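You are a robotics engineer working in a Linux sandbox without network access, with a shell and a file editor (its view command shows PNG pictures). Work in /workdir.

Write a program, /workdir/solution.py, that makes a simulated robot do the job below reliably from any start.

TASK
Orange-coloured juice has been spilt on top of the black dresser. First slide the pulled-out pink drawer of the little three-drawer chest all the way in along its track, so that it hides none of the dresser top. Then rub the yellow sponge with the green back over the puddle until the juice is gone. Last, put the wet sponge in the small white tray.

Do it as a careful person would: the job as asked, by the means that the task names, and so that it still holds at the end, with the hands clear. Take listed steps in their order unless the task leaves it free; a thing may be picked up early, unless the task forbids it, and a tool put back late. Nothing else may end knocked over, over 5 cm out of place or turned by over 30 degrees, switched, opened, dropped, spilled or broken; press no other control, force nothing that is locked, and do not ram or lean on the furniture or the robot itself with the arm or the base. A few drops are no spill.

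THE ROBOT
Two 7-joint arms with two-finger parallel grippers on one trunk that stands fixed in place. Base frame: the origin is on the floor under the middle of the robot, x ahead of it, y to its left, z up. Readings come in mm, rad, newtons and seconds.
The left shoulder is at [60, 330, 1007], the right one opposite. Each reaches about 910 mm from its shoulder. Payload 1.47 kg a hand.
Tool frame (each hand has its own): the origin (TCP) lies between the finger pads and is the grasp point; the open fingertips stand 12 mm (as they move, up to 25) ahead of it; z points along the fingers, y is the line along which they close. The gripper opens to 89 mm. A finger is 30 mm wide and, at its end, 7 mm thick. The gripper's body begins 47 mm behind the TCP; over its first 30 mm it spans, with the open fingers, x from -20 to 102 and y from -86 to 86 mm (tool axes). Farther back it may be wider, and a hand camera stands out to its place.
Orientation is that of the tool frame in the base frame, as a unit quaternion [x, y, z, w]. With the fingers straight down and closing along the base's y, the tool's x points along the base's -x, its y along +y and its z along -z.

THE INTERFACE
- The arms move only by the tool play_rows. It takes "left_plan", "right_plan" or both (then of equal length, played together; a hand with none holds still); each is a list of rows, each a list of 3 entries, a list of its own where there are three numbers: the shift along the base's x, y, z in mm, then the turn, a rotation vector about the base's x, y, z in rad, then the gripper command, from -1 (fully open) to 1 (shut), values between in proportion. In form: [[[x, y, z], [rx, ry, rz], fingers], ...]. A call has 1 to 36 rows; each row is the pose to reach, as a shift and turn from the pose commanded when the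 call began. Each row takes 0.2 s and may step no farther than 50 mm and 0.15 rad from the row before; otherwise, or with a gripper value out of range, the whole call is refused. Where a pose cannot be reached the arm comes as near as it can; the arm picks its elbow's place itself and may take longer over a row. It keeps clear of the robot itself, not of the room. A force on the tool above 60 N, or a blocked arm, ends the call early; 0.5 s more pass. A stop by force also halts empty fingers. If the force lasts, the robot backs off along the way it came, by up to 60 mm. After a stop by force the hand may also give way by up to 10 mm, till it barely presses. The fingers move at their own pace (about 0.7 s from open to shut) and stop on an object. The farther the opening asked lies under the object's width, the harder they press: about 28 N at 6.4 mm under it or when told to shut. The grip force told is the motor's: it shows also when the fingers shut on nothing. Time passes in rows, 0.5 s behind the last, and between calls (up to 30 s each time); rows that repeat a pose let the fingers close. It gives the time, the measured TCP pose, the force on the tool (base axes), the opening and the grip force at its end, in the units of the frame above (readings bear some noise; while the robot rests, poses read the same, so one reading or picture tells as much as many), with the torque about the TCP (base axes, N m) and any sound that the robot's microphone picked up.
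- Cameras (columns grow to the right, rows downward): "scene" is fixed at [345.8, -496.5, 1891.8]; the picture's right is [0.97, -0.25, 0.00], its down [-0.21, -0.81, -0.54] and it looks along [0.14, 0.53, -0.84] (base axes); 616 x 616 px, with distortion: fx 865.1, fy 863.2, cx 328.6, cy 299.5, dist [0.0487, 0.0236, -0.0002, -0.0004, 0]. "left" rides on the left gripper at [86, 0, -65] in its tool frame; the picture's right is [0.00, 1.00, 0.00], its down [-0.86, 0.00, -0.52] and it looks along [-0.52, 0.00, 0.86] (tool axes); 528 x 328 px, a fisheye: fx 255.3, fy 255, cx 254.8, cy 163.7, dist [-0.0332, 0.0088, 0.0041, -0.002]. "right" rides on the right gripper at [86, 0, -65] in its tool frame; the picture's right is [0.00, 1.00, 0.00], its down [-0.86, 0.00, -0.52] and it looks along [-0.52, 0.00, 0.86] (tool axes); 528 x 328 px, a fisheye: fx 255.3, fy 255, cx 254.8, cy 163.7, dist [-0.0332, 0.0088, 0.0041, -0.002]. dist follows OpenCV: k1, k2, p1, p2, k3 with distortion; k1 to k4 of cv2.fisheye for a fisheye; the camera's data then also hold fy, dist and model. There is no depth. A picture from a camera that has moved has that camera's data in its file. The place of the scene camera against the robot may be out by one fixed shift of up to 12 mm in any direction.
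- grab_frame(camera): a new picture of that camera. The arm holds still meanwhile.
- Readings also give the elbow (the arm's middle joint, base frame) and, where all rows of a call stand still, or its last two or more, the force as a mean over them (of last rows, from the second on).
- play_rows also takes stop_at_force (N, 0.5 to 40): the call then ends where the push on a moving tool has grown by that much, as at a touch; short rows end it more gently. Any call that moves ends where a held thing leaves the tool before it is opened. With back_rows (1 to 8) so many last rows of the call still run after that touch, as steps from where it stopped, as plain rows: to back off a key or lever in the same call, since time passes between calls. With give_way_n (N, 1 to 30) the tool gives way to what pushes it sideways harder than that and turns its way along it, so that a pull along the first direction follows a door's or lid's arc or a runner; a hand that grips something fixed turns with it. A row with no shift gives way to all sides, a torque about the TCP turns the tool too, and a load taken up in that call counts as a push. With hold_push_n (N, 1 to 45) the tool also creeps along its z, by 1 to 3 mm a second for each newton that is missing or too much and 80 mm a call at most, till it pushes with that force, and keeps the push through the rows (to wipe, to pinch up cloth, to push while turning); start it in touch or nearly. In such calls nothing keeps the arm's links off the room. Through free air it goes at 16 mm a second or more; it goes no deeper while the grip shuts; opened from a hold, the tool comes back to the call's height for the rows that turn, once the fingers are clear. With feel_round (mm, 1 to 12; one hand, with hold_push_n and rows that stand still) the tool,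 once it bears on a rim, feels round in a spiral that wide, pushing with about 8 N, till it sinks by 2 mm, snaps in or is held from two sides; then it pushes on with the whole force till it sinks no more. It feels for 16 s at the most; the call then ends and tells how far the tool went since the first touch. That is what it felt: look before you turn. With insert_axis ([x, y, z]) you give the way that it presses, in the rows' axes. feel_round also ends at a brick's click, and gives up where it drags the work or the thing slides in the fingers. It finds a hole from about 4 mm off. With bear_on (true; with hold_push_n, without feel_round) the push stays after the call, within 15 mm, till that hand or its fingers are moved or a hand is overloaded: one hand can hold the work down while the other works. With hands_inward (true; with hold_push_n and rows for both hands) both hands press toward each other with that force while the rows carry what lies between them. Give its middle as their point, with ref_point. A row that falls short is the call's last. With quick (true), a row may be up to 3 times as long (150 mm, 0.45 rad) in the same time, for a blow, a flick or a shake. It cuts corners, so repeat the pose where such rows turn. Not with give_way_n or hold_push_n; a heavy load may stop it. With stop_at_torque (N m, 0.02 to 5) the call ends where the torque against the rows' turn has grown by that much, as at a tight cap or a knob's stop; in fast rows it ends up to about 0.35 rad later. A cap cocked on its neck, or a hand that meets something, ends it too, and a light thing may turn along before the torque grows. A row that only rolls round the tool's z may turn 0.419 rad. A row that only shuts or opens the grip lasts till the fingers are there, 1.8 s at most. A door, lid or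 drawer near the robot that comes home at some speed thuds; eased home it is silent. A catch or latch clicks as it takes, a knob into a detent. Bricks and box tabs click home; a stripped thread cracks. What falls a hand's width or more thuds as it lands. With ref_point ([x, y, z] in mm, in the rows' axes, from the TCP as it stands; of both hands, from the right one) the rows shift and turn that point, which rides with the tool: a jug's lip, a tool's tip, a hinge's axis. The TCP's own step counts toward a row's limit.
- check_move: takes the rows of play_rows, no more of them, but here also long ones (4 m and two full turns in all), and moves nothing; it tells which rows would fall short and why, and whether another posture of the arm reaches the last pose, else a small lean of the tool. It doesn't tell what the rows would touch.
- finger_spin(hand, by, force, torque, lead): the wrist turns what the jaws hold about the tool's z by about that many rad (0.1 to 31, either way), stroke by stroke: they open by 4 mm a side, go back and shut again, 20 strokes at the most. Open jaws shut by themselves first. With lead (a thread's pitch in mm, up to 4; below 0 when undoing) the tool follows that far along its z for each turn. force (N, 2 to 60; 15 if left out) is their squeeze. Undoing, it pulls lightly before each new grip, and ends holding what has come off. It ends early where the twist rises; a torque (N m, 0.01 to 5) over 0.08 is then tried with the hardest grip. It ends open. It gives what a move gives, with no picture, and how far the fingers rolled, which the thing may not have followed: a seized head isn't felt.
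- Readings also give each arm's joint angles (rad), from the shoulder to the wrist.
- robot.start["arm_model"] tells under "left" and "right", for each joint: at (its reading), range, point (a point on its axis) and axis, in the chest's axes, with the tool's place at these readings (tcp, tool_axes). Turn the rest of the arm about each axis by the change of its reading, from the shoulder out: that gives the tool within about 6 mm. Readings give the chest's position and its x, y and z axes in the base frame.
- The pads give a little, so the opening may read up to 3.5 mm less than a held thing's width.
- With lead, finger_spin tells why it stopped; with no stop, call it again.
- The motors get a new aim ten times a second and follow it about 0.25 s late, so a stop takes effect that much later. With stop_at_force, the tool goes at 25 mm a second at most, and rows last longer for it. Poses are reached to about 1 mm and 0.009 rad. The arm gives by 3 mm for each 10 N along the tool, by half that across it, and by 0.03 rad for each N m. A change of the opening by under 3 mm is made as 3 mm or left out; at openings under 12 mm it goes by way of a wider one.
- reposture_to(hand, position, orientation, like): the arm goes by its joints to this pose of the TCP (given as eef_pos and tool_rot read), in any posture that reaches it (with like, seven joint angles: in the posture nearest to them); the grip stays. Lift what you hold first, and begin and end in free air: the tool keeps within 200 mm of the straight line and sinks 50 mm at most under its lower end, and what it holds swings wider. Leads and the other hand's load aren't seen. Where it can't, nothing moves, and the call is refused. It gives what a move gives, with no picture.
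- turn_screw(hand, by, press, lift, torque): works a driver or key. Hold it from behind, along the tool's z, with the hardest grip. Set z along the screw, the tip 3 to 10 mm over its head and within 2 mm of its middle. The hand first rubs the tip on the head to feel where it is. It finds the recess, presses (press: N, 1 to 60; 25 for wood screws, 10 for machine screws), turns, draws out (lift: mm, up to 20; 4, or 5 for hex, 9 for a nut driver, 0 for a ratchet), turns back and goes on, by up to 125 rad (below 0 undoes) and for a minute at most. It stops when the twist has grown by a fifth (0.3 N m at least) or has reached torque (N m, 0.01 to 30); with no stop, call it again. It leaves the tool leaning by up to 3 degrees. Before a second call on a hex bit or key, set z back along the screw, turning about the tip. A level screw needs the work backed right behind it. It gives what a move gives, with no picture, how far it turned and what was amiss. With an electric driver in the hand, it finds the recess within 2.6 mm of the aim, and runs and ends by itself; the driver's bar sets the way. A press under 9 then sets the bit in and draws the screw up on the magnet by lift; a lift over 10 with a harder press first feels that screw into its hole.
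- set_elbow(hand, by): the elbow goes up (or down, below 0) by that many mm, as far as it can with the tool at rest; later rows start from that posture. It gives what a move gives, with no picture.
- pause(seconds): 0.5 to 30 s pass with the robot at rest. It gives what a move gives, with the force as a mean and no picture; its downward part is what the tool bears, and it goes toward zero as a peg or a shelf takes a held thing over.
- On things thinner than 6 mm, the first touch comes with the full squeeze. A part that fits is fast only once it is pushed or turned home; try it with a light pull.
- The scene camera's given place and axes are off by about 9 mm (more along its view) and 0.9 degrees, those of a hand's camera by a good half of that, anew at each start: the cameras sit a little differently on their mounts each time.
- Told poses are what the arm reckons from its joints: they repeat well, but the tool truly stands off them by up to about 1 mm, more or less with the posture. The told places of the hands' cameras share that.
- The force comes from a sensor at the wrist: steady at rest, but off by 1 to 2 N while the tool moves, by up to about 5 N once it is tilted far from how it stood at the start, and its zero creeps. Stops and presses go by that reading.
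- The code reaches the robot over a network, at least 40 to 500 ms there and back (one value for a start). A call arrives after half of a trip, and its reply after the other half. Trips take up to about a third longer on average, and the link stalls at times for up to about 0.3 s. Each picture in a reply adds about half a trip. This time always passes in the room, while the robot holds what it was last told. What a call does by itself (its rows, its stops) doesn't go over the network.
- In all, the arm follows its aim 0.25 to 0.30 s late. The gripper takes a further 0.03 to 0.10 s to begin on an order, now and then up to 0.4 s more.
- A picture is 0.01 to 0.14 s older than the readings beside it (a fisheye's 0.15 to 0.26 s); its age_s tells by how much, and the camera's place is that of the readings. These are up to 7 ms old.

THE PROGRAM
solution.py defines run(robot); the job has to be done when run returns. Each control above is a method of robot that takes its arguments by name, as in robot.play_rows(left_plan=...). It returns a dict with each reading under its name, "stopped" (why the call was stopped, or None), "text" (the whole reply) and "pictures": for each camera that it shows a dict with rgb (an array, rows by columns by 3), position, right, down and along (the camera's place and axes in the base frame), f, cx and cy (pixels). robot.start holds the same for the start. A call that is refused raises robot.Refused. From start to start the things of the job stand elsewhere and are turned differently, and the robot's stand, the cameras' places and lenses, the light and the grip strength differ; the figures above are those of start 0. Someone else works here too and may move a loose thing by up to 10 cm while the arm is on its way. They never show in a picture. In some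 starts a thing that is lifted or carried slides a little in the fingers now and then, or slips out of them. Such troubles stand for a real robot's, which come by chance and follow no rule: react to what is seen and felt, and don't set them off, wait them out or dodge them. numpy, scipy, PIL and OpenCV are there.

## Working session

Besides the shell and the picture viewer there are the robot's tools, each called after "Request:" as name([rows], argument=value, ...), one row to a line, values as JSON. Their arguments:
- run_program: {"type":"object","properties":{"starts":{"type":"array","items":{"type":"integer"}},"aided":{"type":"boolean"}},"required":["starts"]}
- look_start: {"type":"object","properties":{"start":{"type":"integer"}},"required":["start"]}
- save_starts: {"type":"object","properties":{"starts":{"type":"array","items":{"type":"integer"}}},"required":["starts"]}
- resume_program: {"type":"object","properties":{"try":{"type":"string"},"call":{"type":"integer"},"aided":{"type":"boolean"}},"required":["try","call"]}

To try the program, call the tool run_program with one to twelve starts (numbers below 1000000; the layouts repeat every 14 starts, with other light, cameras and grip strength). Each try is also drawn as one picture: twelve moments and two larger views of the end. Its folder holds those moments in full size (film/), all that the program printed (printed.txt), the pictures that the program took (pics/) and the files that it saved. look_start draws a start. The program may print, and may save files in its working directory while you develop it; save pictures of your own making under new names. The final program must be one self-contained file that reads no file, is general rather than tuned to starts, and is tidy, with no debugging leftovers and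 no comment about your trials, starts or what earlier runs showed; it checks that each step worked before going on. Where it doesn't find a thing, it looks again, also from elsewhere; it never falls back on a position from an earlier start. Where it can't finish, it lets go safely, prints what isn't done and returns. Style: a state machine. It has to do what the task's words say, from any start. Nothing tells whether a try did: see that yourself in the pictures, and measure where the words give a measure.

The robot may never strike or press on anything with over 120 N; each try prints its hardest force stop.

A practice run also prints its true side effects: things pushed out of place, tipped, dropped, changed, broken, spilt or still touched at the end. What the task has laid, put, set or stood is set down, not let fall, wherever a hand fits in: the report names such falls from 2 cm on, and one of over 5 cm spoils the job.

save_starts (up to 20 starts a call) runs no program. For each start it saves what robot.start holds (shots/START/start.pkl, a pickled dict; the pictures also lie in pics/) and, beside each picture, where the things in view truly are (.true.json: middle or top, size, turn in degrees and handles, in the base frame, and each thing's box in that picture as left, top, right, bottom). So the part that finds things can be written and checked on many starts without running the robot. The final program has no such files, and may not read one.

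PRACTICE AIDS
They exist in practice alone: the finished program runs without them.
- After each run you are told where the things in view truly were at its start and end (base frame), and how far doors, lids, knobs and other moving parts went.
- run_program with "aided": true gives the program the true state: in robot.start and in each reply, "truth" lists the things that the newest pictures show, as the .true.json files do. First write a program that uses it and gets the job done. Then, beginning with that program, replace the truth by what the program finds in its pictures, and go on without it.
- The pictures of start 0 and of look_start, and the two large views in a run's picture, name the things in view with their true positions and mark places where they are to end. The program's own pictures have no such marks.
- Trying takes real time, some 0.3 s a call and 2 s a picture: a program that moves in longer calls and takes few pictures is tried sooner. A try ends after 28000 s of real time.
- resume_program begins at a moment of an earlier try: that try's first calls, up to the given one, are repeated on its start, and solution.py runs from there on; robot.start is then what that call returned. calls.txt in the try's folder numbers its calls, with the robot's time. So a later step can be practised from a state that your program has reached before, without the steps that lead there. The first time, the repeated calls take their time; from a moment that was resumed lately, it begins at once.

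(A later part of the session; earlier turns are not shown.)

```bash
cd /workdir && python3 - <<'E'
import glob
from PIL import Image, ImageDraw
ds=sorted(glob.glob('runs/020_*'))
for part in range(2):
    sub=ds[part*6:part*6+6]
    ims=[]
    for d in sub:
        fs=sorted(glob.glob(d+'/film/*.png'))
        for f in (fs[0],fs[-1]):
            im=Image.open(f).convert('RGB'); im=im.crop(im.getbbox()).resize((480,480),Image.LANCZOS)
            ImageDraw.Draw(im).text((4,4),d.split('_')[-1]+' '+f.split('/')[-1],fill=(0,255,255))
            ims.append(im)
    m=Image.new('RGB',(480*4,480*3))
    for i,im in enumerate(ims): m.paste(im,((i%4)*480,(i//4)*480))
    m.save(f'/tmp/ba{part}.png')
E
for d in runs/019_* runs/020_*; do cmp -s $d/solution.py solution.py && echo -n "same " || echo -n "DIFF "; done; echo; cut -c1-150 runs/020_start126008/calls.txt | sed -n 25,80p
```

```text
same same same same same same same same same same same same same same same 
25 48.0 s play_rows
26 53.4 s play_rows
27 54.7 s play_rows
28 57.3 s play_rows
29 59.0 s play_rows
30 60.5 s play_rows
31 60.6 s grab_frame
32 62.6 s play_rows
33 64.1 s play_rows
34 65.8 s play_rows
35 73.7 s play_rows
36 81.6 s play_rows
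37 88.7 s play_rows
38 90.4 s play_rows
39 92.3 s play_rows
40 92.5 s grab_frame
41 94.7 s play_rows
42 96.2 s play_rows
43 97.9 s play_rows
44 105.8 s play_rows
45 113.7 s play_rows
46 120.8 s play_rows
47 122.5 s play_rows
48 124.6 s play_rows
49 124.8 s grab_frame
50 127.0 s play_rows
51 128.6 s play_rows
52 130.3 s play_rows
53 131.6 s play_rows
54 139.5 s play_rows
55 147.4 s play_rows
56 154.5 s play_rows
57 156.2 s play_rows
58 158.3 s play_rows
59 158.5 s grab_frame
60 160.9 s play_rows
61 161.1 s grab_frame
62 163.8 s play_rows
63 164.0 s grab_frame
64 165.4 s play_rows
65 169.9 s play_rows
66 170.1 s grab_frame
67 171.5 s play_rows
68 173.2 s play_rows
69 175.2 s play_rows
70 176.8 s play_rows
71 176.9 s grab_frame
72 178.3 s play_rows
73 179.4 s play_rows
74 181.5 s play_rows
```

View /tmp/ba0.png

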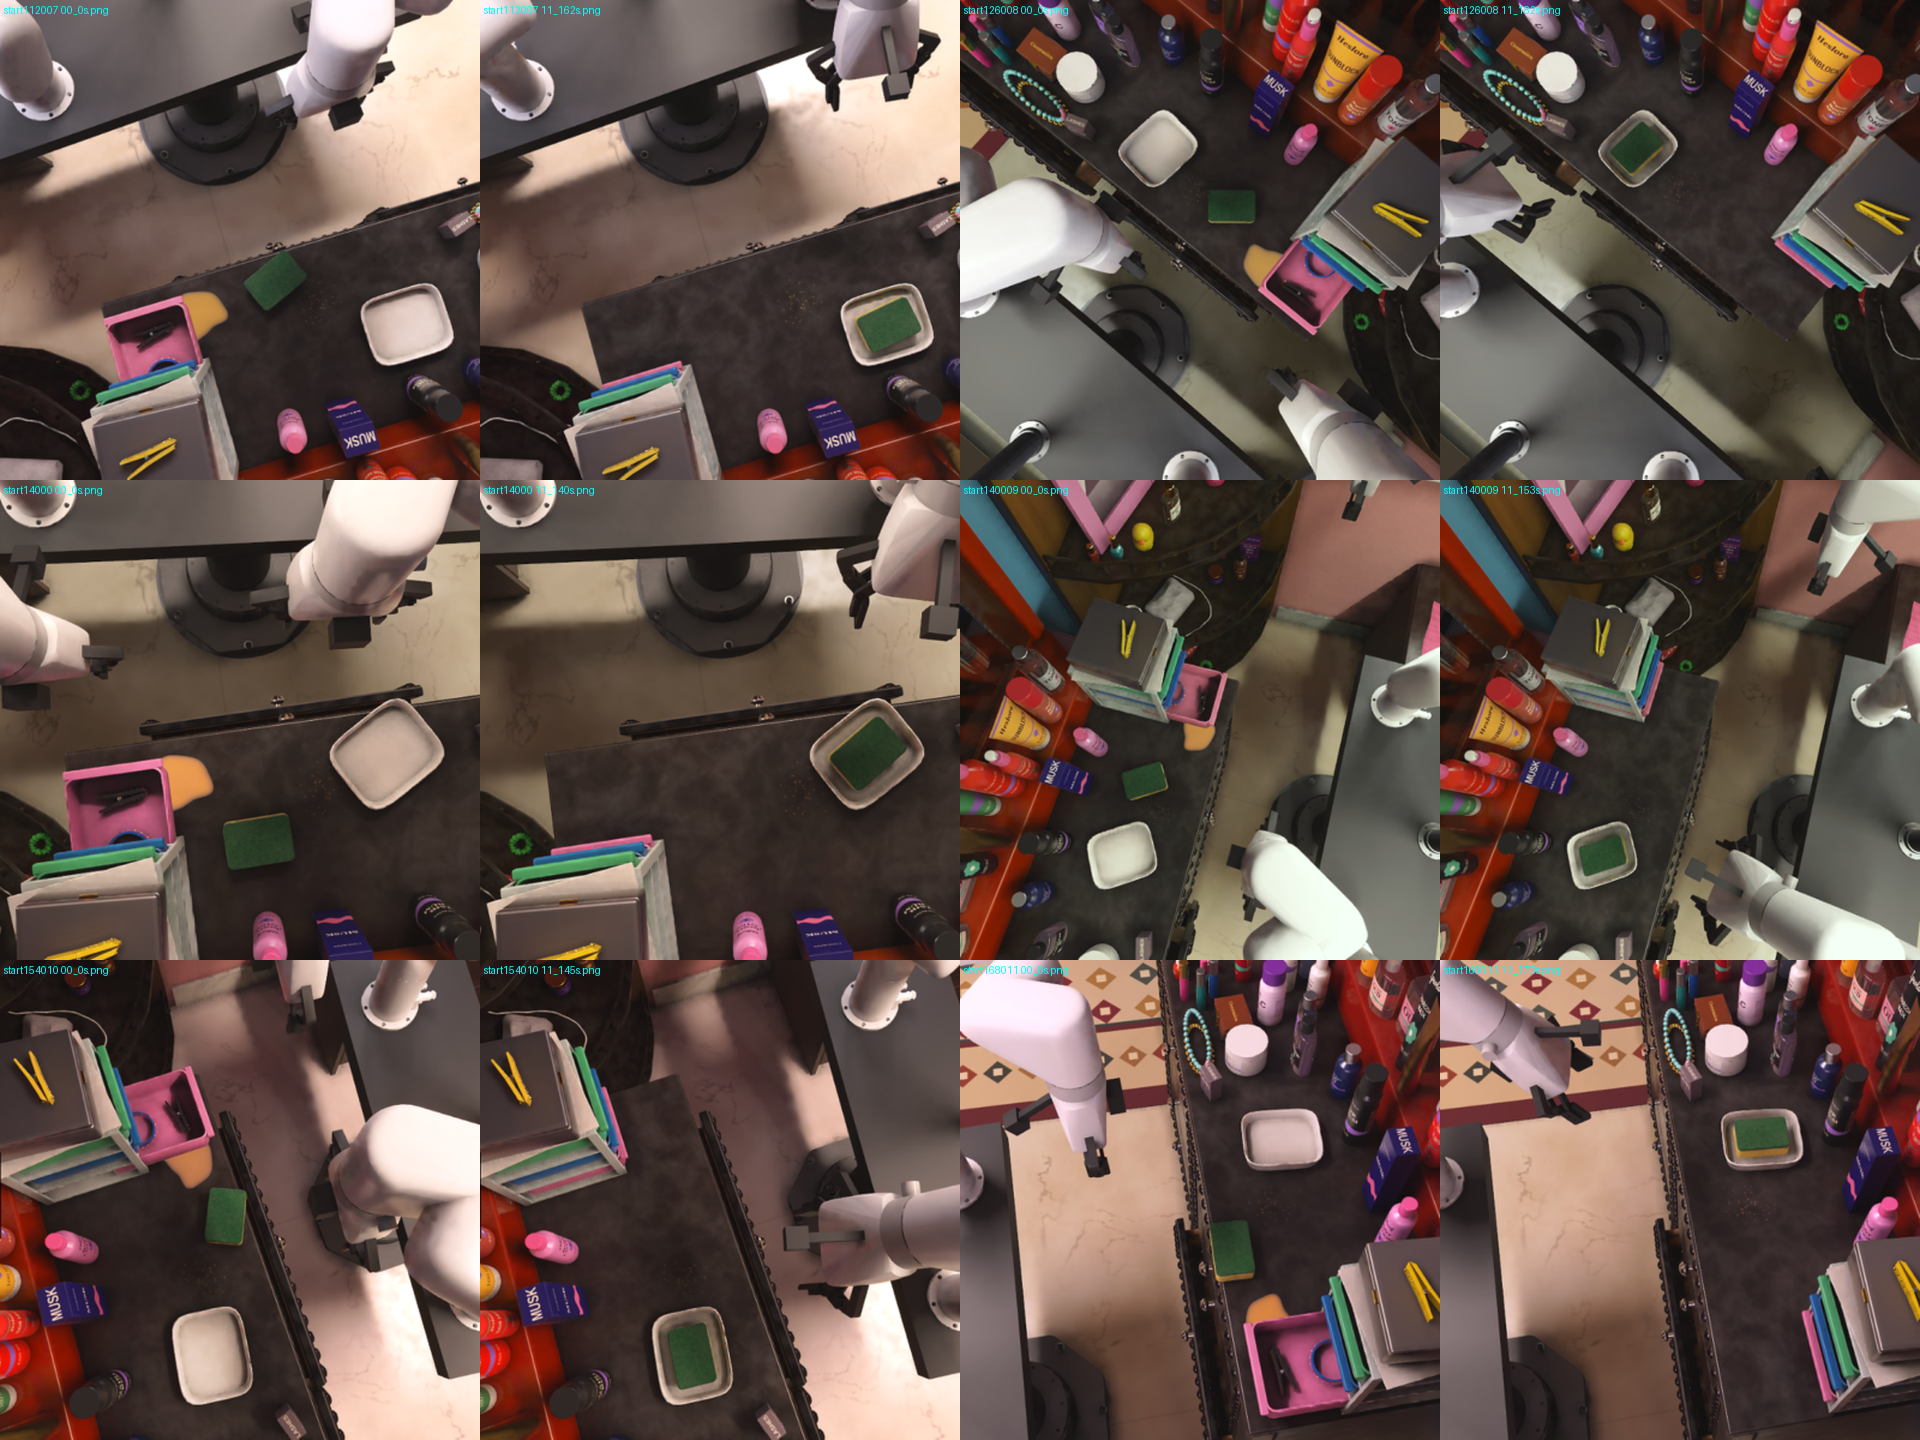

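View /tmp/ba1.png

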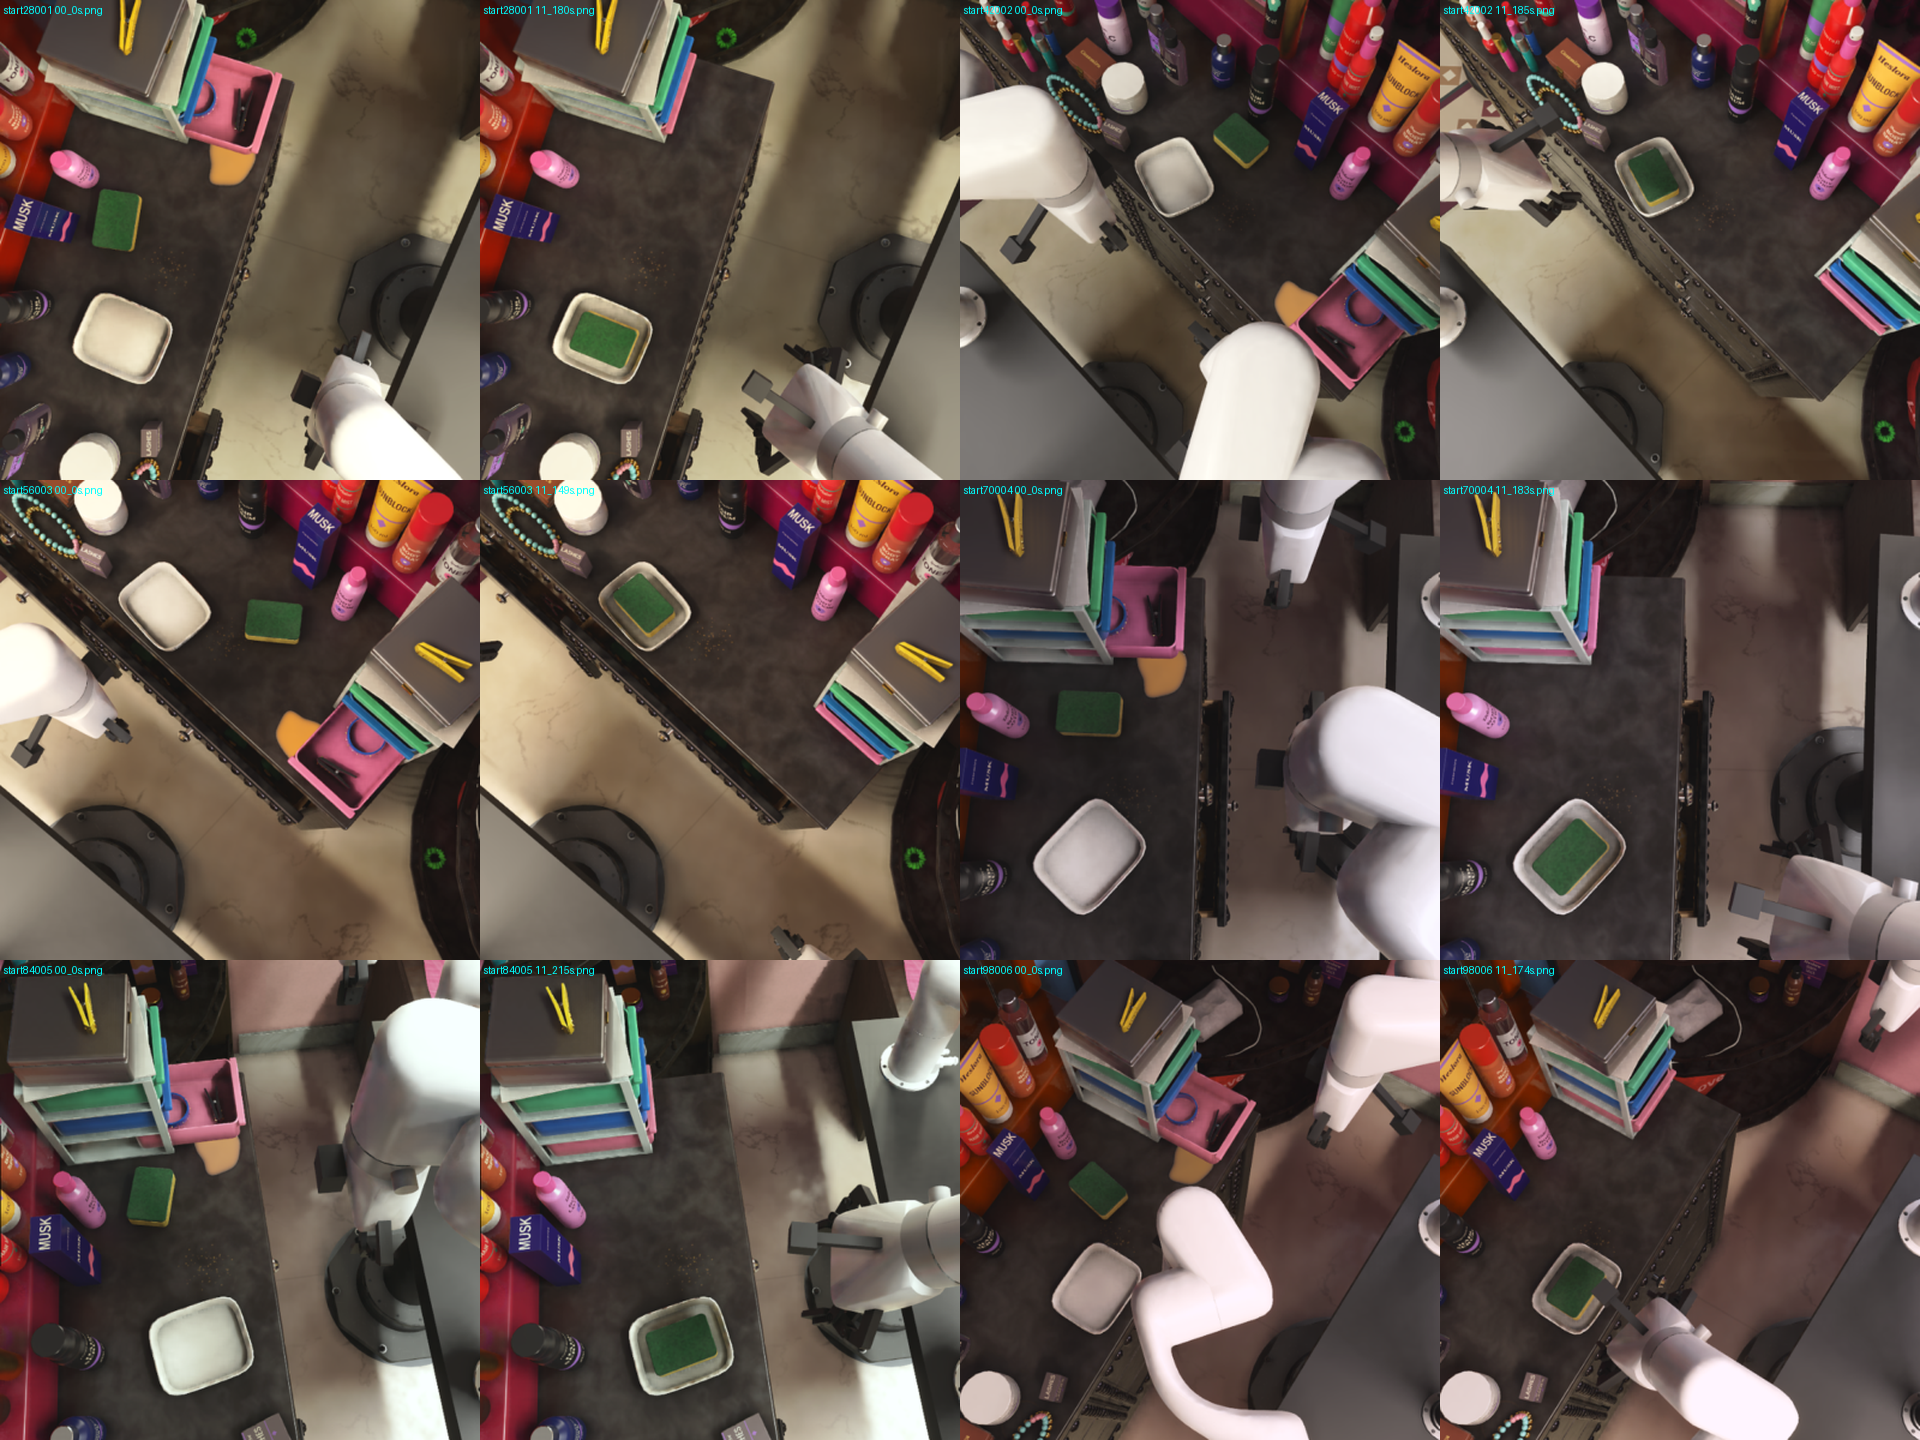

